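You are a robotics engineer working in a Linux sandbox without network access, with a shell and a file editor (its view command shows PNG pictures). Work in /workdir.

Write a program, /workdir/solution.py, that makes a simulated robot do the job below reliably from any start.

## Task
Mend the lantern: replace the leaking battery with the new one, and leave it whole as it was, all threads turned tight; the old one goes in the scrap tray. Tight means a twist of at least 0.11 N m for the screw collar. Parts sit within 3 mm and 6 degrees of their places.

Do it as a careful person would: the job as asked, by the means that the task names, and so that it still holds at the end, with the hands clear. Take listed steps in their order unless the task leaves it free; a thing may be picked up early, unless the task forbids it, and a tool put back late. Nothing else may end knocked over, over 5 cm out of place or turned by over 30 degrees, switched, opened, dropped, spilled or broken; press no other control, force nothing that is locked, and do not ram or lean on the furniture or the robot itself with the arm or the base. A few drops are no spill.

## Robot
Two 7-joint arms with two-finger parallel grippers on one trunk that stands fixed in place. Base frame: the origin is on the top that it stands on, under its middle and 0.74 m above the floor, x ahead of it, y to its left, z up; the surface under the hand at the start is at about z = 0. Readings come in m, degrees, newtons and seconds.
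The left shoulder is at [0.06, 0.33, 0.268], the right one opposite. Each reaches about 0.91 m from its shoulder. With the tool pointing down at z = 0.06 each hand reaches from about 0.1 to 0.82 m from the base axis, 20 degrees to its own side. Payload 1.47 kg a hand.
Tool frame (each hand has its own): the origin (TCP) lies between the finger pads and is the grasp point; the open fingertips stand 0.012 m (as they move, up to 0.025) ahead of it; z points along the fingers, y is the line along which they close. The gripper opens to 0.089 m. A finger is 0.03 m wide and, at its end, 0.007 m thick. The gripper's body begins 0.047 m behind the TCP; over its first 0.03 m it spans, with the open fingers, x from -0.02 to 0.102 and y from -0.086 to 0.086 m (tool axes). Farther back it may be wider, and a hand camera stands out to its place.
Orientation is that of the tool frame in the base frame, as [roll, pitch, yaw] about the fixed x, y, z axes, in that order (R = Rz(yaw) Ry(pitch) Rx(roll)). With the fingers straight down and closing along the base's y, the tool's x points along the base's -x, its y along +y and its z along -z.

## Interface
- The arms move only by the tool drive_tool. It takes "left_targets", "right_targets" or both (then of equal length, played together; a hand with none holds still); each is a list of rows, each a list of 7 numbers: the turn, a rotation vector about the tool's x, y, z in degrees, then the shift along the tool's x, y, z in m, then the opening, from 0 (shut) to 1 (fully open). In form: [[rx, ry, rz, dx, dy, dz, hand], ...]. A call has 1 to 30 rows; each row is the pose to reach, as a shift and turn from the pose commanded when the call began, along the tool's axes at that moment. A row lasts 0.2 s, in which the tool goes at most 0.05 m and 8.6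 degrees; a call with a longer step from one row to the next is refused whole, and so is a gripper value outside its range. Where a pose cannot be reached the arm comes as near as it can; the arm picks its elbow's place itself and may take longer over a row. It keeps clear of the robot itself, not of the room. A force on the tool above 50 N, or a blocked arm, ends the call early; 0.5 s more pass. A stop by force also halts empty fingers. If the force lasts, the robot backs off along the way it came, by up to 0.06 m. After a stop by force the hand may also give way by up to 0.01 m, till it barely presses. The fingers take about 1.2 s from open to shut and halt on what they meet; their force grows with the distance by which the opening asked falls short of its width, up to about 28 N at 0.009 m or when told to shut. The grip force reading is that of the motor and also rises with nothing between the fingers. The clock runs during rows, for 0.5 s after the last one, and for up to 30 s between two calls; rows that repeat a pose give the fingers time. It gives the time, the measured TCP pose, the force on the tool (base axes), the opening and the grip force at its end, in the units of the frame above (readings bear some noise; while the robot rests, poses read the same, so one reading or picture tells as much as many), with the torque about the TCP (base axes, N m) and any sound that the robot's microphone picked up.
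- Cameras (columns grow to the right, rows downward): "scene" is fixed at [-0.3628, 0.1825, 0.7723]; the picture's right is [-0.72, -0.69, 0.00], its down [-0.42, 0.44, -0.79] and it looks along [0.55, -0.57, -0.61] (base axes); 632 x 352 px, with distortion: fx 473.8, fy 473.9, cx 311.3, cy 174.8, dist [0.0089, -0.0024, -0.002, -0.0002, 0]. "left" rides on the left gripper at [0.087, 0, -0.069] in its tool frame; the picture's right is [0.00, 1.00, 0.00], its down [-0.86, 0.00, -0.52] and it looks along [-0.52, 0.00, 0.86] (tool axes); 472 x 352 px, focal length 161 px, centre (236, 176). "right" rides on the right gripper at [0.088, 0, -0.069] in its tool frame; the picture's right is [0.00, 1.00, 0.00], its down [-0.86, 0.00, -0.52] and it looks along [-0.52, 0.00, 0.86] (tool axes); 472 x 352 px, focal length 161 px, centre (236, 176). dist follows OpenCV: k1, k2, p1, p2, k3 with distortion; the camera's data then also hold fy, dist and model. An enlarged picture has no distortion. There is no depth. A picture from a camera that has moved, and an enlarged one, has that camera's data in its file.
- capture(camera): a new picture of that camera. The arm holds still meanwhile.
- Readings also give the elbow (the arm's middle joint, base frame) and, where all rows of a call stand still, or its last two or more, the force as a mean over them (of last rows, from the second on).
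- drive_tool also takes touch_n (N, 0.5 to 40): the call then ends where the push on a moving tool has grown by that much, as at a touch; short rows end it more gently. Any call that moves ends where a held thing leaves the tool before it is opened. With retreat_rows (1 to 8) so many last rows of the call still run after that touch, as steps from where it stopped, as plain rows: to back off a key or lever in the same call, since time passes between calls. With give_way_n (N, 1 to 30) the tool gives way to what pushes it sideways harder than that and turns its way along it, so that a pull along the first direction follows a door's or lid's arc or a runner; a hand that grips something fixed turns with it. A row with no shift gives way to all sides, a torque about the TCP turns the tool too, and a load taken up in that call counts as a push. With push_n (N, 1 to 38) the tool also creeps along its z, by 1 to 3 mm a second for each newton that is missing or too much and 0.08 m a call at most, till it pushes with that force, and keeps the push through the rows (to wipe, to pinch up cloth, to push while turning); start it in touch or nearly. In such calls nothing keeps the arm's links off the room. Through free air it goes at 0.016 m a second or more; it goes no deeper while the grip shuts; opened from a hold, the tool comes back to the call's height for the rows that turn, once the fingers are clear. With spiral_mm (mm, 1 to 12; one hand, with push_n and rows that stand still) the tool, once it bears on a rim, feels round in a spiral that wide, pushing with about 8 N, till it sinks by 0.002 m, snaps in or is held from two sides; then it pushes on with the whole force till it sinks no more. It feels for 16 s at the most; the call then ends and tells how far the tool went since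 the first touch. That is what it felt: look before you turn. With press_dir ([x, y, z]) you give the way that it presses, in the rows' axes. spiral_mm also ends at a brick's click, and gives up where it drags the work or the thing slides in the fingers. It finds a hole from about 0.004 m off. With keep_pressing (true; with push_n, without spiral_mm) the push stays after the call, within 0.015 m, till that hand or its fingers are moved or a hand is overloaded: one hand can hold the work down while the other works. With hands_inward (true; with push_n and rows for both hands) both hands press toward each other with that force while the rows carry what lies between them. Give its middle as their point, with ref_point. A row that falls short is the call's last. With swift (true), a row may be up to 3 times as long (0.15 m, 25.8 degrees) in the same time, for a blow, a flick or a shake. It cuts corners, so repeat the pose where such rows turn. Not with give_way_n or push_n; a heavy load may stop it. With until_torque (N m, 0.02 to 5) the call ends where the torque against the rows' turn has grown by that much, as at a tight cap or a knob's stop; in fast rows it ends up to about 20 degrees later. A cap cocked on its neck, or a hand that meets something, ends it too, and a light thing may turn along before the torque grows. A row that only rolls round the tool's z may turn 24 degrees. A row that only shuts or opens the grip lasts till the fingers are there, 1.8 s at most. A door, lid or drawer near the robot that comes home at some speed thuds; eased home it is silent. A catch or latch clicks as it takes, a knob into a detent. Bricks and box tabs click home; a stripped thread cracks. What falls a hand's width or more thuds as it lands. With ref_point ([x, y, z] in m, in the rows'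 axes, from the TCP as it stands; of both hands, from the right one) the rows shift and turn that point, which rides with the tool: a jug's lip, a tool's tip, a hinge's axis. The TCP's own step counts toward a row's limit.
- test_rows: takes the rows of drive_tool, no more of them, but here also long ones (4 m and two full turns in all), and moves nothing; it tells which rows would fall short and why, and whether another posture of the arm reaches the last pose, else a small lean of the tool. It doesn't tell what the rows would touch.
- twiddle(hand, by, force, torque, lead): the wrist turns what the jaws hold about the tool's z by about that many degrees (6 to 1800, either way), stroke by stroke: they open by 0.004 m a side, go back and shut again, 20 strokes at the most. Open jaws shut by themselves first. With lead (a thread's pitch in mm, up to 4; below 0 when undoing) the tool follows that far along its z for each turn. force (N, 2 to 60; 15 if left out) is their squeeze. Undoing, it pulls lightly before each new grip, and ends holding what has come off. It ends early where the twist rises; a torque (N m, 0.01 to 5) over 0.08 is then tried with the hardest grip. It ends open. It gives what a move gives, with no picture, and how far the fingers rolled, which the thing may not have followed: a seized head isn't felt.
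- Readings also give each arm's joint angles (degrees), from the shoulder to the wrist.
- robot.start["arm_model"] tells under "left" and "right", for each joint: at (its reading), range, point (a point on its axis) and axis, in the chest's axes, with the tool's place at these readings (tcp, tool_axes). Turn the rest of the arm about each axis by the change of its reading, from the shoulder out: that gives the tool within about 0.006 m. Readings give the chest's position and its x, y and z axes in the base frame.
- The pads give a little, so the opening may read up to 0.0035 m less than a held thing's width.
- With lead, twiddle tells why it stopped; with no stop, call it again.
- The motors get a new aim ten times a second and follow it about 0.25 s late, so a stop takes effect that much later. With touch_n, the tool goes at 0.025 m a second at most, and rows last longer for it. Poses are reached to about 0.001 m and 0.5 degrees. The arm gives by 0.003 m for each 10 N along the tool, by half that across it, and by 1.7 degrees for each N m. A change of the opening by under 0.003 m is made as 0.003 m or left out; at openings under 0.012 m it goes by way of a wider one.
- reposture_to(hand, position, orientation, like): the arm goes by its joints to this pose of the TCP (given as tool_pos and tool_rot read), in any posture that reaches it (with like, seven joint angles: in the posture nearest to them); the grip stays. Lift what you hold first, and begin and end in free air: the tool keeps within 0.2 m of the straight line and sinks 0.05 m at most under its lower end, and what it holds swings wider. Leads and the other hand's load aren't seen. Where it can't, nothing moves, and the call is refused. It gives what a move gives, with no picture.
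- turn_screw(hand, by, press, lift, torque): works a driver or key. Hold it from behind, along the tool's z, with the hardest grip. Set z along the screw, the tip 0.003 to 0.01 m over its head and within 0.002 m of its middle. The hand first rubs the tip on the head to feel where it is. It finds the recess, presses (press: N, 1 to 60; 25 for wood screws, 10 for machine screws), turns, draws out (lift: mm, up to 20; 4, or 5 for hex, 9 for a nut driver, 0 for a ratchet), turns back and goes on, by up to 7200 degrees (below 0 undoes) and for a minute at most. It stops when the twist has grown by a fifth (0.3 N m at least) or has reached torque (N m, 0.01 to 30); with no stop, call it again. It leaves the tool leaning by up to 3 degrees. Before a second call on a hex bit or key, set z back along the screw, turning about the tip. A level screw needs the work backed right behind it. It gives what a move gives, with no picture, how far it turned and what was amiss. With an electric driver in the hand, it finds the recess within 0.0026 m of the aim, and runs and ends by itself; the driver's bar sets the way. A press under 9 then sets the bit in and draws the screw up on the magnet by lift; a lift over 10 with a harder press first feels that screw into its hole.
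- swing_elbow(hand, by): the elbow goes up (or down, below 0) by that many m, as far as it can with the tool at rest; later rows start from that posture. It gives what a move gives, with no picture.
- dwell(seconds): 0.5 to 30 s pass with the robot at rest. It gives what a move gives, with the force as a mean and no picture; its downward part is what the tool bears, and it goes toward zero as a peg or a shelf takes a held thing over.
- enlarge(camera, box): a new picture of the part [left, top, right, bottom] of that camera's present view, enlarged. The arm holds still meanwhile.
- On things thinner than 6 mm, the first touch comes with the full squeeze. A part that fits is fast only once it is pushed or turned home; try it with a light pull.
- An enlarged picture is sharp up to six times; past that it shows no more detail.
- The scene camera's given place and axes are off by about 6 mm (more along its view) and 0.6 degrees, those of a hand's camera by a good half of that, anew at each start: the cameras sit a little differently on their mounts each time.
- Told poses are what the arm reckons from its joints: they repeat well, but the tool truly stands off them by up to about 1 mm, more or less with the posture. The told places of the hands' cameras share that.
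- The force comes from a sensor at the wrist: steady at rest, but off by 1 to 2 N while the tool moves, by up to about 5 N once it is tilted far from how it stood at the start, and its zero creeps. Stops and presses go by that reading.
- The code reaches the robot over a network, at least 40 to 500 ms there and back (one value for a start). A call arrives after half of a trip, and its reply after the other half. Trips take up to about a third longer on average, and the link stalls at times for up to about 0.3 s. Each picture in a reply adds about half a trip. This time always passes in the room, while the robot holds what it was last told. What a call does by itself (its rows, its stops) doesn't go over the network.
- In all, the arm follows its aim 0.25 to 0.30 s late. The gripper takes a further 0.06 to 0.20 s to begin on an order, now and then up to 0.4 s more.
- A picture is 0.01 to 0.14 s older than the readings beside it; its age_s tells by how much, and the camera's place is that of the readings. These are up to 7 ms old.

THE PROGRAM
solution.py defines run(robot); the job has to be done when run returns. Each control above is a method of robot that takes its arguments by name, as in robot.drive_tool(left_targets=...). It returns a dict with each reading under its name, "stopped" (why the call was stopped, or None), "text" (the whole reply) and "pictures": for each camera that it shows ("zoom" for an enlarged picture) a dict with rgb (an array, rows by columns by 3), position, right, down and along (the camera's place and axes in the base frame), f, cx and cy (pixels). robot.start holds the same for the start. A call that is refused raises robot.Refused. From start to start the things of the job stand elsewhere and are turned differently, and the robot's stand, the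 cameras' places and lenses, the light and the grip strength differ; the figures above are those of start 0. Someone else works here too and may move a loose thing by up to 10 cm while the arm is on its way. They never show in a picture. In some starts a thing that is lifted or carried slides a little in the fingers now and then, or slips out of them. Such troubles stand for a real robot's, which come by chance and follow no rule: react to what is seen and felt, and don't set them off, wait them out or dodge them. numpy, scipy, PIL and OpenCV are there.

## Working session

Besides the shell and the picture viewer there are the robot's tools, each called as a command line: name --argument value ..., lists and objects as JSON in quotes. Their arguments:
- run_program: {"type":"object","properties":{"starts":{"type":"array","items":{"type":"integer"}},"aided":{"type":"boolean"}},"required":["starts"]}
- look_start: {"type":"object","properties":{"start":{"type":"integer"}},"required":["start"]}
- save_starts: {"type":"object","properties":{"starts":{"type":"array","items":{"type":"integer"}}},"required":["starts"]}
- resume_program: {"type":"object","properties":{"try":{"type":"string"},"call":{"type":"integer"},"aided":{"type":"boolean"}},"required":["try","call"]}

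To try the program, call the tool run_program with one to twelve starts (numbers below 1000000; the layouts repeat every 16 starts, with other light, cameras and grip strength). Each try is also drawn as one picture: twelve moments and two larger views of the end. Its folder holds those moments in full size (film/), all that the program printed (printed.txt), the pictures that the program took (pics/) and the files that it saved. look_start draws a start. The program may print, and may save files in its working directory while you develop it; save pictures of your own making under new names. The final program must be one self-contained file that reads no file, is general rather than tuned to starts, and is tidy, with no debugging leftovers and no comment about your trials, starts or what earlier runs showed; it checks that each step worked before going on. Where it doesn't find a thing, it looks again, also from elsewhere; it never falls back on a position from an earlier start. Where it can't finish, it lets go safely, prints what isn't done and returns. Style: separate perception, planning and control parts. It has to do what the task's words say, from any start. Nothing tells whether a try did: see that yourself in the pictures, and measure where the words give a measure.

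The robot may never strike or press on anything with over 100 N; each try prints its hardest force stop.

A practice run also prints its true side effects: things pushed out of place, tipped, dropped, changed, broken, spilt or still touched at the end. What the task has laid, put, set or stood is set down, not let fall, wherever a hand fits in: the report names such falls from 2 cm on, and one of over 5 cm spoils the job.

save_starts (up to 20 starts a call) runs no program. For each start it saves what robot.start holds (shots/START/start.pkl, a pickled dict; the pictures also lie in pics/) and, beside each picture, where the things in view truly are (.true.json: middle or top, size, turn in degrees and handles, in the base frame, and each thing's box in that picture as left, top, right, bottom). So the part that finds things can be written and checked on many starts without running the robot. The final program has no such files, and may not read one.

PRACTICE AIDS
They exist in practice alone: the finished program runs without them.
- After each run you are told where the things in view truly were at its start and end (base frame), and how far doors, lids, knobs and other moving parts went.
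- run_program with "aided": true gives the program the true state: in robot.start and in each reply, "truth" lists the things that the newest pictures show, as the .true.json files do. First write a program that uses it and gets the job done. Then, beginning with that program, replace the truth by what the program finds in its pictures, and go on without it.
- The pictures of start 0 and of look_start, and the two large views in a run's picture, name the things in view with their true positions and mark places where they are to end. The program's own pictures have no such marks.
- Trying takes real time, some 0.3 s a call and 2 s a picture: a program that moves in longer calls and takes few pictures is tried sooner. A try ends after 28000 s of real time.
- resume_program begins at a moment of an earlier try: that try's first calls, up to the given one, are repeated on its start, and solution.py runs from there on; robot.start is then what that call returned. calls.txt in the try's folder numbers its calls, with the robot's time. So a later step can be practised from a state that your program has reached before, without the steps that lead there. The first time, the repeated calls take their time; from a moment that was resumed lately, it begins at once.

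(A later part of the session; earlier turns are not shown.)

run_program --starts '[0,1,2,3,4,5,6,7,8,9,10,11]' --aided true

```text
start 0: the program ran to its end; ended at 410 s after 227 calls; force stops 0; side effects: lantern cell old is still touched; picture: runs/020_start0/film.png
truly, at the start (base frame, m): lantern base middle [0.295, -0.372, 0.026], turned -124.0 degrees; new battery middle [0.159, -0.344, 0.031], turned 20.0 degrees; lamp unit middle [0.295, -0.372, 0.082], turned -124.0 degrees; reflector middle [0.295, -0.372, 0.081], turned -124.0 degrees; lantern globe middle [0.295, -0.372, 0.094], turned -124.0 degrees; screw collar middle [0.295, -0.372, 0.057], turned -124.0 degrees; lantern hood middle [0.295, -0.372, 0.134], turned -124.0 degrees; scrap tray top [0.012, -0.524, 0.004], turned 75.0 degrees; lantern leaflet middle [0.495, -0.44, 0.133], turned -89.0 degrees; peg tub middle [0.265, -0.21, 0.02], turned -86.0 degrees; teal t-shirt middle [0.177, 0.13, 0.022], its own corners (two of the hem, then the upper outer ends) [[0.126, 0.107, 0.003], [0.181, 0.136, 0.002], [0.209, 0.068, 0.001], [0.133, 0.245, 0.002]], the middle of its top edge [0.222, 0.165, 0.002], 22% lying open; clothes peg middle [0.135, -0.11, 0.008], turned 22.0 degrees
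truly, at the end (base frame, m): lantern base middle [0.295, -0.374, 0.026], turned -119.0 degrees; new battery middle [0.159, -0.344, 0.031], turned 20.0 degrees; lamp unit middle [0.331, -0.594, 0.03], turned -153.0 degrees; seal ring middle [0.331, -0.594, 0.007], turned -153.0 degrees; reflector middle [0.331, -0.594, 0.029], turned -153.0 degrees; screw collar middle [0.244, -0.51, 0.014], turned -111.0 degrees; lantern hood middle [0.244, -0.51, 0.071], turned -153.0 degrees; leaking battery middle [0.34, -0.486, 0.134], turned -99.0 degrees; scrap tray top [0.012, -0.524, 0.004], turned 75.0 degrees; lantern leaflet middle [0.495, -0.44, 0.133], turned -89.0 degrees; peg tub middle [0.265, -0.21, 0.02], turned -86.0 degrees; cell box middle [0.18, -0.77, 0.012], turned 5.0 degrees; scrap tray middle [0.012, -0.524, 0.015], turned 75.0 degrees; night lamp box middle [0.19, -0.86, 0.02], turned -4.0 degrees; adaptor box middle [0.295, -0.89, 0.02], turned -86.0 degrees; torch box middle [0.045, -0.77, 0.019], turned -2.0 degrees
ValueError: The truth value of an array with more than one element is ambiguous. Use a.any() or a.all()
[227] ['INJECT drop leaking battery 0.47 height 0.106', 'the leaking battery has slipped out', 'Given up: there is no place for the leaking battery.']

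start 1: the program ran to its end; ended at 371 s after 203 calls; force stops 0; side effects: lantern cell old is still touched; picture: runs/020_start1/film.png
truly, at the start (base frame, m): lantern base middle [0.203, -0.407, 0.026], turned -134.0 degrees; new battery middle [0.063, -0.495, 0.031], turned 86.0 degrees; lamp unit middle [0.203, -0.407, 0.082], turned -134.0 degrees; reflector middle [0.203, -0.407, 0.081], turned -134.0 degrees; lantern globe middle [0.203, -0.407, 0.094], turned -134.0 degrees; screw collar middle [0.203, -0.407, 0.057], turned -134.0 degrees; lantern hood middle [0.203, -0.407, 0.134], turned -134.0 degrees; scrap tray top [0.18, -0.573, 0.004], turned -125.0 degrees; torch box middle [0.045, -0.77, 0.019], turned -2.0 degrees; cell box middle [0.18, -0.77, 0.012], turned 5.0 degrees; candle box middle [0.05, -0.86, 0.015], turned 2.0 degrees; night lamp box middle [0.19, -0.86, 0.02], turned -4.0 degrees; scrap tray middle [0.18, -0.573, 0.015], turned -125.0 degrees; lantern leaflet middle [0.48, -0.353, 0.133], turned -87.0 degrees; peg tub middle [0.265, -0.21, 0.02], turned -86.0 degrees; adaptor box middle [0.295, -0.89, 0.02], turned -86.0 degrees
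truly, at the end (base frame, m): lantern base middle [0.203, -0.406, 0.026], turned -134.0 degrees; new battery middle [0.063, -0.495, 0.031], turned 86.0 degrees; lamp unit middle [0.337, -0.613, 0.03], turned -151.0 degrees; seal ring middle [0.337, -0.613, 0.007], turned -151.0 degrees; reflector middle [0.337, -0.613, 0.029], turned -151.0 degrees; lantern globe middle [0.315, -0.486, 0.031], turned -136.0 degrees; screw collar middle [0.315, -0.485, 0.014], turned -106.0 degrees; lantern hood middle [0.315, -0.486, 0.071], turned -136.0 degrees; leaking battery middle [0.185, -0.562, 0.134], turned -53.0 degrees; scrap tray top [0.179, -0.576, 0.004], turned -124.0 degrees; scrap tray middle [0.179, -0.576, 0.015], turned -124.0 degrees; cell box middle [0.18, -0.77, 0.012], turned 5.0 degrees; torch box middle [0.045, -0.77, 0.019], turned -2.0 degrees; night lamp box middle [0.19, -0.86, 0.02], turned -4.0 degrees; candle box middle [0.05, -0.86, 0.015], turned 2.0 degrees; lantern leaflet middle [0.48, -0.353, 0.133], turned -87.0 degrees
truly, parts that move: brown carton left wall turns from 90 (shut) to 0 (open) degrees: 2 at the start, 2 to 2 on the way, 2 at the end; brown carton left bottom flap turns from 90 (shut) to 0 (open) degrees: 0 at the start, 0 to 0 on the way, 0 at the end
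ValueError: The truth value of an array with more than one element is ambiguous. Use a.any() or a.all()
[203] ['INJECT drop leaking battery 0.70 height 0.071', 'the leaking battery has slipped out']

start 2: the program ran to its end; ended at 411 s after 239 calls; force stops 0; side effects: lantern cell is still touched; picture: runs/020_start2/film.png
truly, at the start (base frame, m): lantern base middle [0.298, 0.323, 0.026], turned 129.0 degrees; lamp unit middle [0.298, 0.323, 0.082], turned 129.0 degrees; reflector middle [0.298, 0.323, 0.081], turned 129.0 degrees; lantern globe middle [0.298, 0.323, 0.094], turned 129.0 degrees; screw collar middle [0.298, 0.323, 0.057], turned 129.0 degrees; lantern hood middle [0.298, 0.323, 0.134], turned 129.0 degrees; clothes peg middle [0.315, 0.05, 0.008], turned 160.0 degrees; clothes peg middle [0.215, 0.06, 0.008], turned -158.0 degrees; torch box middle [0.305, 0.72, 0.019], turned 178.0 degrees; scrap tray middle [0.163, 0.465, 0.015], turned -171.0 degrees; teal t-shirt middle [0.173, -0.18, 0.022], its own corners (two of the hem, then the upper outer ends) [[0.223, -0.157, 0.003], [0.169, -0.186, 0.002], [0.141, -0.118, 0.001], [0.217, -0.295, 0.002]], the middle of its top edge [0.128, -0.215, 0.002], 22% lying open; peg tub middle [0.085, 0.16, 0.02], turned 94.0 degrees
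truly, at the end (base frame, m): lantern base middle [0.297, 0.323, 0.026], turned 129.0 degrees; new battery middle [0.276, 0.563, 0.135], turned -43.0 degrees; lamp unit middle [0.331, 0.466, 0.03], turned 158.0 degrees; seal ring middle [0.331, 0.466, 0.007], turned 158.0 degrees; reflector middle [0.332, 0.466, 0.029], turned 158.0 degrees; lantern globe middle [0.32, 0.178, 0.031], turned 100.0 degrees; screw collar middle [0.32, 0.178, 0.014], turned 126.0 degrees; lantern hood middle [0.32, 0.178, 0.071], turned 100.0 degrees; leaking battery middle [0.175, 0.454, 0.035], turned -178.0 degrees; scrap tray top [0.163, 0.464, 0.004], turned -172.0 degrees; scrap tray middle [0.163, 0.464, 0.015], turned -172.0 degrees; torch box middle [0.305, 0.72, 0.019], turned 178.0 degrees; cell box middle [0.17, 0.72, 0.012], turned -175.0 degrees; night lamp box middle [0.16, 0.81, 0.02], turned 176.0 degrees; adaptor box middle [0.055, 0.84, 0.02], turned 94.0 degrees; teal t-shirt middle [0.173, -0.18, 0.022], its own corners (two of the hem, then the upper outer ends) [[0.223, -0.157, 0.003], [0.169, -0.186, 0.002], [0.141, -0.118, 0.001], [0.217, -0.295, 0.002]], the middle of its top edge [0.128, -0.215, 0.002], 22% lying open
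truly, parts that move: brown carton left top flap turns from 90 (shut) to 0 (open) degrees: 0 at the start, 0 to 0 on the way, 0 at the end; brown carton left wall turns from 90 (shut) to 0 (open) degrees: 2 at the start, 2 to 2 on the way, 2 at the end
ValueError: The truth value of an array with more than one element is ambiguous. Use a.any() or a.all()
[239] ['INJECT drop leaking battery 0.83 height 0.071', 'the leaking battery has slipped out', 'INJECT drop new battery 0.94 height 0.071', 'the new battery has slipped out']

start 3: the program ran to its end; ended at 823 s after 595 calls; force stops 0; side effects: none; picture: runs/020_start3/film.png
truly, at the start (base frame, m): lantern base middle [0.201, 0.382, 0.026], turned 75.0 degrees; new battery middle [0.143, 0.485, 0.031], turned 149.0 degrees; lamp unit middle [0.201, 0.382, 0.082], turned 75.0 degrees; reflector middle [0.201, 0.382, 0.081], turned 75.0 degrees; lantern globe middle [0.201, 0.382, 0.094], turned 75.0 degrees; screw collar middle [0.201, 0.382, 0.057], turned 75.0 degrees; lantern hood middle [0.201, 0.382, 0.134], turned 75.0 degrees; scrap tray top [0.338, 0.544, 0.004], turned -86.0 degrees; adaptor box middle [0.055, 0.84, 0.02], turned 94.0 degrees; cell box middle [0.17, 0.72, 0.012], turned -175.0 degrees; night lamp box middle [0.16, 0.81, 0.02], turned 176.0 degrees; clothes peg middle [0.315, 0.05, 0.008], turned 160.0 degrees; torch box middle [0.305, 0.72, 0.019], turned 178.0 degrees; carton leaflet middle [-0.154, 0.93, 0.133], turned 90.0 degrees; candle box middle [0.3, 0.81, 0.015], turned -178.0 degrees; clothes peg middle [0.215, 0.06, 0.008], turned -158.0 degrees
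truly, at the end (base frame, m): lantern base middle [0.202, 0.382, 0.026], turned 77.0 degrees; new battery middle [0.143, 0.485, 0.031], turned 149.0 degrees; lantern globe middle [0.3, 0.274, 0.031], turned 43.0 degrees; screw collar middle [0.3, 0.274, 0.014], turned 72.0 degrees; lantern hood middle [0.3, 0.274, 0.071], turned 43.0 degrees; leaking battery middle [0.156, 0.297, 0.016], turned 173.0 degrees; scrap tray top [0.338, 0.544, 0.004], turned -86.0 degrees; scrap tray middle [0.338, 0.544, 0.015], turned -86.0 degrees; teal t-shirt middle [0.173, -0.18, 0.022], its own corners (two of the hem, then the upper outer ends) [[0.224, -0.157, 0.003], [0.169, -0.186, 0.002], [0.141, -0.118, 0.001], [0.217, -0.295, 0.002]], the middle of its top edge [0.128, -0.215, 0.002], 22% lying open; clothes peg middle [0.315, 0.05, 0.008], turned 160.0 degrees
truly, parts that move: brown carton left top flap turns from 90 (shut) to 0 (open) degrees: 0 at the start, 0 to 0 on the way, 0 at the end; brown carton front top flap turns from 90 (shut) to 0 (open) degrees: 0 at the start, 0 to 0 on the way, 0 at the end; brown carton left wall turns from 90 (shut) to 0 (open) degrees: 2 at the start, 2 to 2 on the way, 2 at the end; brown carton left bottom flap turns from 90 (shut) to 0 (open) degrees: 0 at the start, 0 to 0 on the way, 0 at the end
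[586] ['INJECT drop leaking battery 0.30 height 0.071', 'the leaking battery has slipped out', 'there is no room to take the leaking battery', 'there is no room to take the leaking battery', 'there is no room to take the leaking battery', 'there is no room to take the leaking battery', 'there is no room to take the leaking battery', 'there is no room to take the leaking battery', 'there is no room to take the leaking battery', 'there is no room to take the leaking battery', 'there is no room to take the leaking battery', 'there is no room to take the leaking battery', 'there is no room to take the leaking battery', 'there is no room to take the leaking battery', 'there is no room to take the leaking battery', 'Given up: there is no room to take the leaking battery.', 'Not done: the leaking battery is not in the scrap tray; the new battery is not in the lant']

start 4: the program ran to its end; ended at 395 s after 211 calls; force stops 0; side effects: lantern cell old is still touched; picture: runs/020_start4/film.png
truly, at the start (base frame, m): lantern base middle [0.204, -0.385, 0.026], turned -74.0 degrees; new battery middle [0.245, -0.546, 0.031], turned -164.0 degrees; lamp unit middle [0.204, -0.385, 0.082], turned -74.0 degrees; reflector middle [0.204, -0.385, 0.081], turned -74.0 degrees; lantern globe middle [0.204, -0.385, 0.094], turned -74.0 degrees; screw collar middle [0.204, -0.385, 0.057], turned -74.0 degrees; lantern hood middle [0.204, -0.385, 0.134], turned -74.0 degrees; scrap tray top [0.065, -0.619, 0.004], turned -177.0 degrees; torch box middle [0.045, -0.77, 0.019], turned -2.0 degrees; cell box middle [0.18, -0.77, 0.012], turned 5.0 degrees; scrap tray middle [0.065, -0.619, 0.015], turned -177.0 degrees; candle box middle [0.05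, -0.86, 0.015], turned 2.0 degrees; night lamp box middle [0.19, -0.86, 0.02], turned -4.0 degrees; peg tub middle [0.265, -0.21, 0.02], turned -86.0 degrees; adaptor box middle [0.295, -0.89, 0.02], turned -86.0 degrees; brown carton left wall middle [0.11, -1.03, 0.008], turned to 2.0 degrees (shut 90.0, open 0.0)
truly, at the end (base frame, m): lantern base middle [0.203, -0.385, 0.026], turned -74.0 degrees; new battery middle [0.245, -0.546, 0.031], turned -164.0 degrees; lamp unit middle [0.305, -0.618, 0.03], turned -102.0 degrees; seal ring middle [0.305, -0.618, 0.007], turned -102.0 degrees; reflector middle [0.305, -0.618, 0.029], turned -102.0 degrees; lantern globe middle [0.292, -0.467, 0.031], turned -98.0 degrees; screw collar middle [0.292, -0.466, 0.014], turned -51.0 degrees; lantern hood middle [0.292, -0.467, 0.071], turned -98.0 degrees; leaking battery middle [0.081, -0.633, 0.139], turned 60.0 degrees; scrap tray middle [0.065, -0.619, 0.015], turned -177.0 degrees; torch box middle [0.045, -0.77, 0.019], turned -2.0 degrees; cell box middle [0.18, -0.77, 0.012], turned 5.0 degrees; candle box middle [0.05, -0.86, 0.015], turned 2.0 degrees; night lamp box middle [0.19, -0.86, 0.02], turned -4.0 degrees; adaptor box middle [0.295, -0.89, 0.02], turned -86.0 degrees; brown carton left bottom flap middle [0.025, -1.03, 0.008], turned to 0.0 degrees (shut 90.0, open 0.0)
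truly, parts that move: brown carton left wall turns from 90 (shut) to 0 (open) degrees: 2 at the start, 2 to 2 on the way, 2 at the end; brown carton left bottom flap turns from 90 (shut) to 0 (open) degrees: 0 at the start, 0 to 0 on the way, 0 at the end
ValueError: The truth value of an array with more than one element is ambiguous. Use a.any() or a.all()
[211] ['INJECT drop leaking battery 0.51 height 0.071', 'the leaking battery has slipped out']

start 5: the program ran to its end; ended at 445 s after 276 calls; force stops 0; side effects: lantern cell old is still touched; picture: runs/020_start5/film.png
truly, at the start (base frame, m): lantern base middle [0.217, 0.301, 0.026], turned 114.0 degrees; new battery middle [0.285, 0.427, 0.031], turned 90.0 degrees; lamp unit middle [0.217, 0.301, 0.082], turned 114.0 degrees; reflector middle [0.217, 0.301, 0.081], turned 114.0 degrees; lantern globe middle [0.217, 0.301, 0.094], turned 114.0 degrees; screw collar middle [0.217, 0.301, 0.057], turned 114.0 degrees; lantern hood middle [0.217, 0.301, 0.134], turned 114.0 degrees; scrap tray top [0.184, 0.507, 0.004], turned 176.0 degrees; clothes peg middle [0.315, 0.05, 0.008], turned 160.0 degrees; cell box middle [0.17, 0.72, 0.012], turned -175.0 degrees; clothes peg middle [0.215, 0.06, 0.008], turned -158.0 degrees; night lamp box middle [0.16, 0.81, 0.02], turned 176.0 degrees; torch box middle [0.305, 0.72, 0.019], turned 178.0 degrees; candle box middle [0.3, 0.81, 0.015], turned -178.0 degrees; adaptor box middle [0.055, 0.84, 0.02], turned 94.0 degrees; scrap tray middle [0.184, 0.507, 0.015], turned 176.0 degrees
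truly, at the end (base frame, m): lantern base middle [0.217, 0.3, 0.026], turned 115.0 degrees; new battery middle [0.285, 0.427, 0.031], turned 90.0 degrees; lamp unit middle [0.356, 0.342, 0.03], turned 128.0 degrees; seal ring middle [0.356, 0.342, 0.007], turned 128.0 degrees; reflector middle [0.356, 0.341, 0.029], turned 128.0 degrees; lantern globe middle [0.292, 0.175, 0.031], turned 92.0 degrees; screw collar middle [0.292, 0.175, 0.014], turned 115.0 degrees; lantern hood middle [0.292, 0.175, 0.071], turned 92.0 degrees; leaking battery middle [0.355, 0.514, 0.129], turned -58.0 degrees; scrap tray top [0.184, 0.507, 0.004], turned 176.0 degrees; scrap tray middle [0.184, 0.507, 0.015], turned 176.0 degrees; torch box middle [0.305, 0.72, 0.019], turned 178.0 degrees; cell box middle [0.17, 0.72, 0.012], turned -175.0 degrees; candle box middle [0.3, 0.81, 0.015], turned -178.0 degrees; night lamp box middle [0.16, 0.81, 0.02], turned 176.0 degrees; teal t-shirt middle [0.173, -0.18, 0.022], its own corners (two of the hem, then the upper outer ends) [[0.224, -0.157, 0.003], [0.169, -0.186, 0.002], [0.141, -0.118, 0.001], [0.217, -0.295, 0.002]], the middle of its top edge [0.128, -0.215, 0.002], 22% lying open
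truly, parts that move: brown carton left top flap turns from 90 (shut) to 0 (open) degrees: 0 at the start, 0 to 0 on the way, 0 at the end
ValueError: The truth value of an array with more than one element is ambiguous. Use a.any() or a.all()
[276] ['INJECT drop leaking battery 0.29 height 0.071', 'the leaking battery has slipped out', 'Given up: there is no place for the leaking battery.']

start 6: the program ran to its end; ended at 507 s after 280 calls; force stops 0; side effects: none; picture: runs/020_start6/film.png
truly, at the start (base frame, m): lantern base middle [0.224, -0.383, 0.026], turned -42.0 degrees; new battery middle [0.073, -0.454, 0.031], turned 114.0 degrees; lamp unit middle [0.224, -0.383, 0.082], turned -42.0 degrees; reflector middle [0.224, -0.383, 0.081], turned -42.0 degrees; lantern globe middle [0.224, -0.383, 0.094], turned -42.0 degrees; screw collar middle [0.224, -0.383, 0.057], turned -42.0 degrees; lantern hood middle [0.224, -0.383, 0.134], turned -42.0 degrees; scrap tray top [0.172, -0.561, 0.004], turned 79.0 degrees; torch box middle [0.045, -0.77, 0.019], turned -2.0 degrees; cell box middle [0.18, -0.77, 0.012], turned 5.0 degrees; candle box middle [0.05, -0.86, 0.015], turned 2.0 degrees; peg tub middle [0.265, -0.21, 0.02], turned -86.0 degrees; night lamp box middle [0.19, -0.86, 0.02], turned -4.0 degrees; scrap tray middle [0.172, -0.561, 0.015], turned 79.0 degrees; teal t-shirt middle [0.177, 0.13, 0.022], its own corners (two of the hem, then the upper outer ends) [[0.126, 0.107, 0.003], [0.181, 0.136, 0.002], [0.209, 0.068, 0.001], [0.133, 0.245, 0.002]], the middle of its top edge [0.222, 0.165, 0.002], 22% lying open; lantern leaflet middle [0.485, -0.395, 0.133], turned -88.0 degrees
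truly, at the end (base frame, m): lantern base middle [0.224, -0.383, 0.026], turned -42.0 degrees; new battery middle [0.073, -0.454, 0.031], turned 114.0 degrees; lamp unit middle [0.328, -0.614, 0.03], turned -70.0 degrees; seal ring middle [0.327, -0.614, 0.007], turned -69.0 degrees; reflector middle [0.327, -0.614, 0.029], turned -70.0 degrees; lantern globe middle [0.316, -0.489, 0.031], turned -55.0 degrees; screw collar middle [0.316, -0.49, 0.014], turned -15.0 degrees; lantern hood middle [0.316, -0.489, 0.071], turned -55.0 degrees; leaking battery middle [0.158, -0.292, 0.016], turned 36.0 degrees; scrap tray top [0.172, -0.561, 0.004], turned 79.0 degrees; lantern leaflet middle [0.485, -0.395, 0.133], turned -88.0 degrees; peg tub middle [0.265, -0.21, 0.02], turned -86.0 degrees; teal t-shirt middle [0.177, 0.13, 0.022], its own corners (two of the hem, then the upper outer ends) [[0.126, 0.107, 0.003], [0.181, 0.136, 0.002], [0.209, 0.068, 0.001], [0.133, 0.245, 0.002]], the middle of its top edge [0.222, 0.165, 0.002], 22% lying open
truly, parts that move: brown carton left wall turns from 90 (shut) to 0 (open) degrees: 2 at the start, 2 to 2 on the way, 2 at the end; brown carton left bottom flap turns from 90 (shut) to 0 (open) degrees: 0 at the start, 0 to 0 on the way, 0 at the end
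[280] ['INJECT drop leaking battery 0.38 height 0.071', 'the leaking battery has slipped out', 'there is no room to take the leaking battery', 'there is no room to take the leaking battery', 'there is no room to take the leaking battery', 'there is no room to take the leaking battery', 'there is no room to take the leaking battery', 'there is no room to take the leaking battery', 'there is no room to take the leaking battery', 'there is no room to take the leaking battery', 'there is no room to take the leaking battery', 'there is no room to take the leaking battery', 'there is no room to take the leaking battery', 'there is no room to take the leaking battery', 'there is no room to take the leaking battery', 'Given up: there is no room to take the leaking battery.', 'Not done: the leaking battery is not in the scrap tray; the new battery is not in the lant']

start 7: the program ran to its end; ended at 381 s after 198 calls; force stops 0; side effects: lantern cell old is still touched; picture: runs/020_start7/film.png
truly, at the start (base frame, m): lantern base middle [0.32, 0.479, 0.026], turned 81.0 degrees; screw collar middle [0.32, 0.479, 0.057], turned 81.0 degrees; lantern hood middle [0.32, 0.479, 0.134], turned 81.0 degrees; clothes peg middle [0.315, 0.05, 0.008], turned 160.0 degrees; clothes peg middle [0.215, 0.06, 0.008], turned -158.0 degrees; torch box middle [0.305, 0.72, 0.019], turned 178.0 degrees; teal t-shirt middle [0.173, -0.18, 0.022], its own corners (two of the hem, then the upper outer ends) [[0.223, -0.157, 0.003], [0.169, -0.186, 0.002], [0.141, -0.118, 0.001], [0.217, -0.295, 0.002]], the middle of its top edge [0.128, -0.215, 0.002], 22% lying open
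truly, at the end (base frame, m): lantern base middle [0.322, 0.48, 0.026], turned 81.0 degrees; new battery middle [0.241, 0.348, 0.031], turned 6.0 degrees; lamp unit middle [0.263, 0.222, 0.03], turned 23.0 degrees; seal ring middle [0.263, 0.222, 0.007], turned 23.0 degrees; reflector middle [0.264, 0.222, 0.029], turned 23.0 degrees; lantern globe middle [0.355, 0.31, 0.031], turned 47.0 degrees; screw collar middle [0.355, 0.31, 0.014], turned 71.0 degrees; lantern hood middle [0.355, 0.31, 0.071], turned 47.0 degrees; leaking battery middle [0.159, 0.45, 0.138], turned -40.0 degrees; scrap tray top [0.154, 0.46, 0.004], turned -175.0 degrees; scrap tray middle [0.154, 0.46, 0.015], turned -175.0 degrees; peg tub middle [0.085, 0.16, 0.02], turned 94.0 degrees; lantern leaflet middle [-0.139, 0.291, 0.133], turned 81.0 degrees; clothes peg middle [0.215, 0.06, 0.008], turned -158.0 degrees; teal t-shirt middle [0.173, -0.18, 0.022], its own corners (two of the hem, then the upper outer ends) [[0.223, -0.157, 0.003], [0.169, -0.186, 0.002], [0.141, -0.118, 0.001], [0.217, -0.295, 0.002]], the middle of its top edge [0.128, -0.215, 0.002], 22% lying open
truly, parts that move: brown carton left top flap turns from 90 (shut) to 0 (open) degrees: 0 at the start, 0 to 0 on the way, 0 at the end
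ValueError: The truth value of an array with more than one element is ambiguous. Use a.any() or a.all()
[198] ['INJECT drop leaking battery 0.71 height 0.071', 'the leaking battery has slipped out']

start 8: the program ran to its end; ended at 825 s after 605 calls; force stops 0; side effects: none; picture: runs/020_start8/film.png
truly, at the start (base frame, m): lantern base middle [0.235, 0.305, 0.026], turned 67.0 degrees; new battery middle [0.296, 0.431, 0.031], turned -36.0 degrees; lamp unit middle [0.235, 0.305, 0.082], turned 67.0 degrees; reflector middle [0.235, 0.305, 0.081], turned 67.0 degrees; lantern globe middle [0.235, 0.305, 0.094], turned 67.0 degrees; screw collar middle [0.235, 0.305, 0.057], turned 67.0 degrees; lantern hood middle [0.235, 0.305, 0.134], turned 67.0 degrees; clothes peg middle [0.315, 0.05, 0.008], turned 160.0 degrees; clothes peg middle [0.215, 0.06, 0.008], turned -158.0 degrees; torch box middle [0.305, 0.72, 0.019], turned 178.0 degrees; teal t-shirt middle [0.173, -0.18, 0.022], its own corners (two of the hem, then the upper outer ends) [[0.224, -0.157, 0.003], [0.169, -0.186, 0.002], [0.141, -0.118, 0.001], [0.217, -0.295, 0.002]], the middle of its top edge [0.128, -0.215, 0.002], 22% lying open; peg tub middle [0.085, 0.16, 0.02], turned 94.0 degrees; candle box middle [0.3, 0.81, 0.015], turned -178.0 degrees
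truly, at the end (base frame, m): lantern base middle [0.235, 0.305, 0.026], turned 67.0 degrees; new battery middle [0.296, 0.431, 0.031], turned -36.0 degrees; lamp unit middle [0.353, 0.355, 0.03], turned 80.0 degrees; seal ring middle [0.353, 0.355, 0.007], turned 80.0 degrees; reflector middle [0.353, 0.355, 0.029], turned 80.0 degrees; lantern globe middle [0.346, 0.199, 0.031], turned 51.0 degrees; screw collar middle [0.347, 0.199, 0.014], turned 79.0 degrees; lantern hood middle [0.346, 0.199, 0.071], turned 51.0 degrees; leaking battery middle [0.287, 0.204, 0.016], turned 128.0 degrees; scrap tray top [0.167, 0.457, 0.004], turned 89.0 degrees; teal t-shirt middle [0.173, -0.18, 0.022], its own corners (two of the hem, then the upper outer ends) [[0.224, -0.157, 0.003], [0.169, -0.186, 0.002], [0.141, -0.118, 0.001], [0.217, -0.295, 0.002]], the middle of its top edge [0.128, -0.215, 0.002], 22% lying open; scrap tray middle [0.167, 0.457, 0.015], turned 89.0 degrees; clothes peg middle [0.315, 0.05, 0.008], turned 160.0 degrees
truly, parts that move: brown carton left top flap turns from 90 (shut) to 0 (open) degrees: 0 at the start, 0 to 0 on the way, 0 at the end; brown carton left wall turns from 90 (shut) to 0 (open) degrees: 2 at the start, 2 to 2 on the way, 2 at the end
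[605] ['INJECT drop leaking battery 0.35 height 0.071', 'the leaking battery has slipped out', 'the leaking battery is not where it was', 'the leaking battery is not where it was', 'the leaking battery is not where it was', 'the leaking battery is not where it was', 'the leaking battery is not where it was', 'the leaking battery is not where it was', 'the leaking battery is not where it was', 'the leaking battery is not where it was', 'the leaking battery is not where it was', 'the leaking battery is not where it was', 'the leaking battery is not where it was', 'the leaking battery is not where it was', 'the leaking battery is not where it was', 'Given up: the leaking battery is not where it was.', 'Not done: the leaking battery is not in the scrap tray; the new battery is not in the lant']

start 9: the program ran to its end; ended at 898 s after 621 calls; force stops 0; side effects: none; picture: runs/020_start9/film.png
truly, at the start (base frame, m): lantern base middle [0.278, -0.442, 0.026], turned -118.0 degrees; new battery middle [0.055, -0.597, 0.031], turned 52.0 degrees; lamp unit middle [0.278, -0.442, 0.082], turned -118.0 degrees; reflector middle [0.278, -0.442, 0.081], turned -118.0 degrees; lantern globe middle [0.278, -0.442, 0.094], turned -118.0 degrees; screw collar middle [0.278, -0.442, 0.057], turned -118.0 degrees; lantern hood middle [0.278, -0.442, 0.134], turned -118.0 degrees; scrap tray top [0.053, -0.472, 0.004], turned -166.0 degrees; torch box middle [0.045, -0.77, 0.019], turned -2.0 degrees; cell box middle [0.18, -0.77, 0.012], turned 5.0 degrees; candle box middle [0.05, -0.86, 0.015], turned 2.0 degrees; peg tub middle [0.265, -0.21, 0.02], turned -86.0 degrees; night lamp box middle [0.19, -0.86, 0.02], turned -4.0 degrees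; teal t-shirt middle [0.177, 0.13, 0.022], its own corners (two of the hem, then the upper outer ends) [[0.126, 0.107, 0.003], [0.181, 0.136, 0.002], [0.209, 0.068, 0.001], [0.133, 0.245, 0.002]], the middle of its top edge [0.222, 0.165, 0.002], 22% lying open; scrap tray middle [0.053, -0.472, 0.015], turned -166.0 degrees; adaptor box middle [0.295, -0.89, 0.02], turned -86.0 degrees
truly, at the end (base frame, m): lantern base middle [0.277, -0.442, 0.026], turned -118.0 degrees; new battery middle [0.055, -0.597, 0.031], turned 52.0 degrees; lamp unit middle [0.149, -0.578, 0.03], turned -165.0 degrees; seal ring middle [0.149, -0.578, 0.007], turned -164.0 degrees; reflector middle [0.148, -0.578, 0.029], turned -164.0 degrees; lantern globe middle [0.248, -0.586, 0.031], turned -144.0 degrees; screw collar middle [0.248, -0.586, 0.014], turned -125.0 degrees; lantern hood middle [0.248, -0.586, 0.071], turned -144.0 degrees; leaking battery middle [0.28, -0.436, 0.074], turned -117.0 degrees; scrap tray top [0.053, -0.472, 0.004], turned -166.0 degrees; lantern leaflet middle [0.472, -0.442, 0.133], turned -86.0 degrees; peg tub middle [0.265, -0.21, 0.02], turned -86.0 degrees; teal t-shirt middle [0.177, 0.13, 0.022], its own corners (two of the hem, then the upper outer ends) [[0.126, 0.107, 0.003], [0.181, 0.136, 0.002], [0.209, 0.068, 0.001], [0.133, 0.245, 0.002]], the middle of its top edge [0.222, 0.165, 0.002], 22% lying open
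truly, parts that move: brown carton left top flap turns from 90 (shut) to 0 (open) degrees: 0 at the start, 0 to 0 on the way, 0 at the end; brown carton left wall turns from 90 (shut) to 0 (open) degrees: 2 at the start, 2 to 2 on the way, 2 at the end
[621] ['INJECT drop leaking battery 0.26 height 0.071', 'the leaking battery has slipped out', 'the leaking battery has moved', 'the leaking battery is not where it was', 'Given up: the leaking battery cannot be found.', 'Not done: the leaking battery is not in the scrap tray; the new battery is not in the lant']

start 10: the program ran to its end; ended at 740 s after 512 calls; force stops 0; side effects: lantern cell old is still touched; picture: runs/020_start10/film.png
truly, at the start (base frame, m): lantern base middle [0.25, -0.432, 0.026], turned -102.0 degrees; new battery middle [-0.031, -0.517, 0.031], turned -90.0 degrees; lamp unit middle [0.25, -0.432, 0.082], turned -102.0 degrees; reflector middle [0.25, -0.432, 0.081], turned -102.0 degrees; lantern globe middle [0.25, -0.432, 0.094], turned -102.0 degrees; screw collar middle [0.25, -0.432, 0.057], turned -102.0 degrees; lantern hood middle [0.25, -0.432, 0.134], turned -102.0 degrees; scrap tray top [0.104, -0.577, 0.004], turned -37.0 degrees; torch box middle [0.045, -0.77, 0.019], turned -2.0 degrees; cell box middle [0.18, -0.77, 0.012], turned 5.0 degrees; candle box middle [0.05, -0.86, 0.015], turned 2.0 degrees; night lamp box middle [0.19, -0.86, 0.02], turned -4.0 degrees; scrap tray middle [0.104, -0.577, 0.015], turned -37.0 degrees; peg tub middle [0.265, -0.21, 0.02], turned -86.0 degrees; adaptor box middle [0.295, -0.89, 0.02], turned -86.0 degrees; teal t-shirt middle [0.177, 0.13, 0.022], its own corners (two of the hem, then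 the upper outer ends) [[0.126, 0.107, 0.003], [0.181, 0.136, 0.002], [0.209, 0.068, 0.001], [0.133, 0.245, 0.002]], the middle of its top edge [0.222, 0.165, 0.002], 22% lying open
truly, at the end (base frame, m): lantern base middle [0.25, -0.433, 0.026], turned -101.0 degrees; new battery middle [-0.031, -0.517, 0.031], turned -90.0 degrees; lantern globe middle [0.264, -0.573, 0.031], turned -123.0 degrees; screw collar middle [0.264, -0.573, 0.014], turned -100.0 degrees; lantern hood middle [0.264, -0.573, 0.071], turned -123.0 degrees; leaking battery middle [0.109, -0.578, 0.138], turned -91.0 degrees; scrap tray top [0.103, -0.579, 0.004], turned -39.0 degrees; scrap tray middle [0.103, -0.579, 0.015], turned -39.0 degrees; torch box middle [0.045, -0.77, 0.019], turned -2.0 degrees; cell box middle [0.18, -0.77, 0.012], turned 5.0 degrees; candle box middle [0.05, -0.86, 0.015], turned 2.0 degrees; night lamp box middle [0.19, -0.86, 0.02], turned -4.0 degrees; adaptor box middle [0.295, -0.89, 0.02], turned -86.0 degrees; lantern leaflet middle [0.435, -0.371, 0.133], turned -92.0 degrees; peg tub middle [0.265, -0.21, 0.02], turned -86.0 degrees; teal t-shirt middle [0.177, 0.13, 0.022], its own corners (two of the hem, then the upper outer ends) [[0.126, 0.107, 0.003], [0.181, 0.136, 0.002], [0.209, 0.068, 0.001], [0.133, 0.245, 0.002]], the middle of its top edge [0.222, 0.165, 0.002], 22% lying open
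truly, parts that move: brown carton left wall turns from 90 (shut) to 0 (open) degrees: 2 at the start, 2 to 2 on the way, 2 at the end
ValueError: The truth value of an array with more than one element is ambiguous. Use a.any() or a.all()
[512] ['INJECT drop leaking battery 0.48 height 0.071', 'the leaking battery has slipped out', 'the leaking battery is not where it was', 'the leaking battery is not where it was', 'the leaking battery has moved', 'the leaking battery is not where it was', 'the leaking battery is not where it was', 'the leaking battery is not where it was', 'the leaking battery is not where it was']

start 11: the program ran to its end; ended at 420 s after 250 calls; force stops 0; side effects: lantern cell is still touched; picture: runs/020_start11/film.png
truly, at the start (base frame, m): lantern base middle [0.054, 0.497, 0.026], turned 41.0 degrees; new battery middle [0.175, 0.465, 0.031], turned 31.0 degrees; lamp unit middle [0.054, 0.497, 0.082], turned 41.0 degrees; reflector middle [0.054, 0.497, 0.081], turned 41.0 degrees; lantern globe middle [0.054, 0.497, 0.094], turned 41.0 degrees; screw collar middle [0.054, 0.497, 0.057], turned 41.0 degrees; lantern hood middle [0.054, 0.497, 0.134], turned 41.0 degrees; scrap tray top [0.299, 0.395, 0.004], turned 109.0 degrees; adaptor box middle [0.055, 0.84, 0.02], turned 94.0 degrees; cell box middle [0.17, 0.72, 0.012], turned -175.0 degrees; night lamp box middle [0.16, 0.81, 0.02], turned 176.0 degrees; clothes peg middle [0.315, 0.05, 0.008], turned 160.0 degrees; torch box middle [0.305, 0.72, 0.019], turned 178.0 degrees; carton leaflet middle [-0.154, 0.93, 0.133], turned 90.0 degrees; candle box middle [0.3, 0.81, 0.015], turned -178.0 degrees; brown carton left top flap middle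 [0.155, 0.98, 0.008], turned to 0.0 degrees (shut 90.0, open 0.0)
truly, at the end (base frame, m): lantern base middle [0.054, 0.498, 0.026], turned 41.0 degrees; new battery middle [0.316, 0.215, 0.13], turned 47.0 degrees; lamp unit middle [0.293, 0.559, 0.03], turned -5.0 degrees; seal ring middle [0.293, 0.559, 0.007], turned -5.0 degrees; reflector middle [0.293, 0.559, 0.029], turned -5.0 degrees; lantern hood middle [0.167, 0.563, 0.071], turned 15.0 degrees; leaking battery middle [0.293, 0.395, 0.035], turned -28.0 degrees; scrap tray top [0.299, 0.395, 0.004], turned 109.0 degrees; scrap tray middle [0.299, 0.395, 0.015], turned 109.0 degrees; clothes peg middle [0.315, 0.05, 0.008], turned 160.0 degrees; clothes peg middle [0.215, 0.06, 0.008], turned -158.0 degrees; peg tub middle [0.085, 0.16, 0.02], turned 94.0 degrees; teal t-shirt middle [0.173, -0.18, 0.022], its own corners (two of the hem, then the upper outer ends) [[0.224, -0.157, 0.003], [0.169, -0.186, 0.002], [0.141, -0.118, 0.001], [0.217, -0.295, 0.002]], the middle of its top edge [0.128, -0.215, 0.002], 22% lying open
truly, parts that move: brown carton left top flap turns from 90 (shut) to 0 (open) degrees: 0 at the start, 0 to 0 on the way, 0 at the end; brown carton front top flap turns from 90 (shut) to 0 (open) degrees: 0 at the start, 0 to 0 on the way, 0 at the end
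ValueError: The truth value of an array with more than one element is ambiguous. Use a.any() or a.all()
[250] ['INJECT drop leaking battery 0.15 height 0.066', 'the leaking battery has slipped out', 'INJECT drop new battery 0.39 height 0.071', 'the new battery has slipped out']
```

```bash
cd /workdir && grep -A14 Traceback runs/020_start1/dbg.txt | cut -c1-170 | tail -12; for s in 0 1 2 4 5 7 11; do echo "## $s"; sed -n '/INJECT/,/Traceback/p' runs/020_start$s/dbg.txt | grep -v "as much as was asked" | cut -c1-190 | head -24; done
```

```text
         ~~~~^^^^^^^^^^^^^
  File "solution.py", line 1725, in run
    job.mend()
    ~~~~~~~~^^
  File "solution.py", line 1693, in mend
    self.step()
    ~~~~~~~~~^^
  File "solution.py", line 1671, in step
    self.bring(part, scene.goal(part))
    ~~~~~~~~~~^^^^^^^^^^^^^^^^^^^^^^^^
  File "solution.py", line 1770, in g
    r=f(self,*a,**k)
## 0
INJECT drop leaking battery 0.47 height 0.106
   text t=349 drive_tool ['heard: thud']
the leaking battery has slipped out; trying again
== call 177 t=354 find ['leaking battery']
   fell back False 0.92
   see#30 leaking battery False 0.00 moved [0. 0.] err [-150.9   50.1]
   see#33 leaking battery False 0.23 moved [106.3  12.6] err [-150.9   50.1]
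   see#35 leaking battery False 0.23 moved [132.   78.3] err [-150.9   50.1]
   see#37 leaking battery False 0.38 moved [0. 0.] err [-150.9   50.1]
   see#40 leaking battery False 0.47 moved [138.4  19.2] err [-150.9   50.1]
   see#42 leaking battery False 0.18 moved [-66.  92.] err [-150.9   50.1]
   lying 25.0   see#44 leaking battery True 0.87 moved [12.4  0.7] err [-0.4  0.8]
== call 211 t=385 bring ['leaking battery', 'scrap tray']
== call 211 t=385 take_lying ['leaking battery']
   pinches [(180, 0.03, 0, 0, 0.008), (180, 0.044, 0, 0, 0.008), (0, 0.03, 17, 0, 0.008), (0, 0.044, 17, 0, 0.008)]
   lying 26.0   see#46 leaking battery True 0.84 moved [-0.2 -1.3] err [-0.6 -0.4]
   held#47 0.86 change [-0.5 -1.2  0.7] lean 88.7 err (array([-0.5, -0.6,  1.4]), 90)
Given up: there is no place for the leaking battery.
== call 223 t=404 finish []
== call 224 t=406 bring ['leaking battery', None]
   held#48 0.86 change [ 0.5 -0.5 -0.6] lean 88.3 err (array([ 0.4, -0.6,  0.9]), 90)
Traceback (most recent call last):
## 1
INJECT drop leaking battery 0.70 height 0.071
the leaking battery has slipped out; trying again
== call 169 t=330 find ['leaking battery']
   fell back False 0.80
   see#30 leaking battery False 0.34 moved [0. 0.] err [  7.4 -78.1]
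   see#33 leaking battery False 0.27 moved [-112.   70.] err [  7.4 -78.1]
   see#35 leaking battery False 0.15 moved [38. 46.] err [  7.4 -78.1]
   lying 132.0   see#37 leaking battery True 0.73 moved [-1.9  4.9] err [ 1.9 -1.2]
== call 188 t=347 bring ['leaking battery', 'scrap tray']
== call 188 t=347 take_lying ['leaking battery']
   pinches [(180, 0.044, -17, 0, 0.004), (180, 0.03, -17, 0, 0.008), (180, 0.014, -17, 0, 0.008), (-90, 0.03, 0, -24, 0.007)]
   lying 129.0   see#39 leaking battery True 0.76 moved [-1.   0.1] err [ 0.9 -1.1]
   held#40 0.94 change [ 0.4 -0.1  0.3] lean 91.2 err (array([-0.4, -1. ,  0.2]), 91)
Traceback (most recent call last):
## 2
INJECT drop leaking battery 0.83 height 0.071
the leaking battery has slipped out; trying again
== call 170 t=327 find ['leaking battery']
   fell back False 0.89
   see#30 leaking battery False 0.36 moved [0. 0.] err [-16.    4.1]
   see#33 leaking battery False 0.57 moved [-140.  -44.] err [-16.    4.1]
   see#35 leaking battery False 0.32 moved [-50.7  -0.7] err [-16.    4.1]
   see#36 leaking battery True 0.94 moved [ -6.3 -10.6] err [0.4 0.1]
== call 187 t=343 bring ['new battery', 'lantern']
   plan tilt -8 bearings 0 0 height 0.071 to [0.297 0.323 0.008] [-67. -29.  -2. 162.  -1.  56.   1.]
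   see#37 new battery True 0.99 moved [-0.1  0.4] err [0.2 0.4]
   see#38 new battery True 0.95 moved [ 0.3 -0.2] err [0.6 0.3]
INJECT drop new battery 0.94 height 0.071
the new battery has slipped out; trying again
== call 206 t=367 find ['new battery']
   fell back False 0.51
   see#43 new battery False 0.38 moved [0. 0.] err [   6.9 -113. ]
   lying 103.0   see#46 new battery True 0.95 moved [-11.3   2.3] err [ 0.9 -1.4]
== call 226 t=388 bring ['new battery', 'lantern']
== call 226 t=388 take_lying ['new battery']
   pinches [(-90, 0.03, 0, 12, 0.007), (90, 0.03, 0, 0, 0.007), (180, 0.014, -17, 0, 0.008), (0, 0.014, 17, 0, 0.008)]
   lying 103.0   see#48 new battery True 0.61 moved [-0.4  0.4] err [ 0.5 -1. ]
   held#49 0.87 change [ 0.  -0.8 -1.1] lean 90.2 err (array([ 0.8, -1. ,  0.2]), 90)
Traceback (most recent call last):
## 4
INJECT drop leaking battery 0.51 height 0.071
the leaking battery has slipped out; trying again
== call 177 t=350 find ['leaking battery']
   fell back False 0.83
   see#30 leaking battery False 0.07 moved [0. 0.] err [ 27.  -72.5]
   see#33 leaking battery False 0.33 moved [118.7 117.3] err [ 27.  -72.5]
   see#35 leaking battery False 0.36 moved [118.4  68.8] err [ 27.  -72.5]
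   lying 155.0   see#37 leaking battery True 0.88 moved [-5.5  5.2] err [ 0.6 -0.3]
== call 196 t=366 bring ['leaking battery', 'scrap tray']
== call 196 t=366 take_lying ['leaking battery']
   pinches [(0, 0.014, 17, 0, 0.008), (-90, 0.03, 0, -24, 0.007), (0, 0.03, 17, 0, 0.008)]
   lying 154.0   see#39 leaking battery True 0.88 moved [0.4 1. ] err [1.  0.7]
   held#40 0.86 change [-0.1  0.2 -1. ] lean 89.8 err (array([ 0.2, -0.3, -0.9]), 90)
Traceback (most recent call last):
## 5
INJECT drop leaking battery 0.29 height 0.071
the leaking battery has slipped out; trying again
== call 170 t=325 find ['leaking battery']
   fell back False 0.89
   see#30 leaking battery False 0.21 moved [0. 0.] err [ 39. 182.]
   see#33 leaking battery False 0.09 moved [-12. 120.] err [ 39. 182.]
   see#35 leaking battery False 0.12 moved [70. 96.] err [ 39. 182.]
   see#37 leaking battery False 0.24 moved [0. 0.] err [ 39. 182.]
   see#40 leaking battery False 0.32 moved [  58.7 -122. ] err [ 39. 182.]
   see#42 leaking battery False 0.26 moved [ -8. -68.] err [ 39. 182.]
   see#44 leaking battery False 0.26 moved [0. 0.] err [ 39. 182.]
   see#47 leaking battery False 0.26 moved [  6. 102.] err [ 39. 182.]
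   see#49 leaking battery False 0.50 moved [  58. -124.] err [ 39. 182.]
   see#58 leaking battery False 0.16 moved [0. 0.] err [20.7 81.9]
   see#61 leaking battery False 0.31 moved [-14.  62.] err [20.7 81.9]
   see#63 leaking battery False 0.42 moved [53.3 96. ] err [20.7 81.9]
   see#65 leaking battery False 0.15 moved [-118.  -58.] err [20.7 81.9]
   lying 40.0   see#67 leaking battery True 0.88 moved [12.4 10.6] err [-0.2  0.2]
== call 260 t=417 bring ['leaking battery', 'scrap tray']
== call 260 t=417 take_lying ['leaking battery']
   pinches [(0, 0.03, 0, 14, 0.004), (180, 0.03, 0, 14, 0.004), (0, 0.044, 0, 14, 0.004), (180, 0.044, 0, 14, 0.004)]
   lying 40.0   see#69 leaking battery True 0.93 moved [ 0.1 -0.5] err [-0.1 -0.3]
   held#70 0.98 change [-1.3  0.8 -1. ] lean 90.2 err (array([ 0.1, -0.7, -1.1]), 90)
Given up: there is no place for the leaking battery.
## 7
INJECT drop leaking battery 0.71 height 0.071
   MOVED call 160 t=332 scrap tray [0.167 0.462 0.015] -> [0.154 0.46  0.015] tilt 0
the leaking battery has slipped out; trying again
== call 164 t=338 find ['leaking battery']
   fell back False 0.88
   see#30 leaking battery False 0.31 moved [0. 0.] err [-73.4  24.5]
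   see#33 leaking battery False 0.25 moved [-28.8 -42.4] err [-73.4  24.5]
   see#35 leaking battery False 0.28 moved [38.4 16.8] err [-73.4  24.5]
   lying -32.0   see#37 leaking battery True 0.84 moved [  4.2 -16. ] err [-1.1  0.5]
== call 183 t=356 bring ['leaking battery', 'scrap tray']
== call 183 t=356 take_lying ['leaking battery']
   pinches [(0, 0.03, -17, 0, 0.008), (180, 0.03, 17, 0, 0.008), (180, 0.044, 17, 0, 0.004), (0, 0.014, -17, 0, 0.008)]
   lying -31.0   see#39 leaking battery True 0.91 moved [ 0.2 -0.3] err [-0.9  0.2]
   held#40 0.95 change [-0.1  0.4 -1.2] lean 89.0 err (array([ 0. ,  0.7, -0.1]), 89)
Traceback (most recent call last):
## 11
INJECT drop leaking battery 0.15 height 0.066
the leaking battery has slipped out; trying again
== call 173 t=326 find ['leaking battery']
   fell back True 0.98
== call 176 t=329 bring ['leaking battery', 'scrap tray']
   plan tilt -24 bearings -15 -15 height 0.076 to [0.292 0.39  0.004] [-85. -33.  -1. 162.  -4.  75.  -7.]
   see#30 lantern True 0.90 moved [0.5 0.6] err [ 0.5 -0.3]
   see#31 lantern True 0.87 moved [0.2 0.2] err [ 0.7 -0.1]
   held#32 0.98 change [-0.7  0.3 -0.6] lean 0.4 err (array([-0.7,  0.1, -0.2]), 0)
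   held#34 0.99 change [-0.  0.  0.] lean 0.4 err (array([-0.7,  0.1, -0.2]), 0)
   lower True [ 0.2 -0.4  0. ] [0.1 0.4 0.1]
   see#35 leaking battery True 0.94 moved [0.1 0.2] err [-0.1 -0.5]
== call 204 t=362 bring ['new battery', 'lantern']
   plan tilt -24 bearings 15 15 height 0.071 to [0.055 0.498 0.008] [-54. -30.  -1. 161.   4.  72.   8.]
   see#36 new battery True 0.98 moved [-0.3 -0.1] err [-1.1 -0.6]
   see#37 new battery True 1.00 moved [ 0.4 -0.2] err [-0.7 -0.8]
INJECT drop new battery 0.39 height 0.071
the new battery has slipped out; trying again
== call 226 t=387 find ['new battery']
   fell back False 1.00
   see#39 new battery False 0.25 moved [0. 0.] err [-77.8  62. ]
   lying -47.0   see#42 new battery True 0.84 moved [-1.2 -7.1] err [-1.   0.9]
== call 237 t=396 bring ['new battery', 'lantern']
== call 237 t=396 take_lying ['new battery']
```

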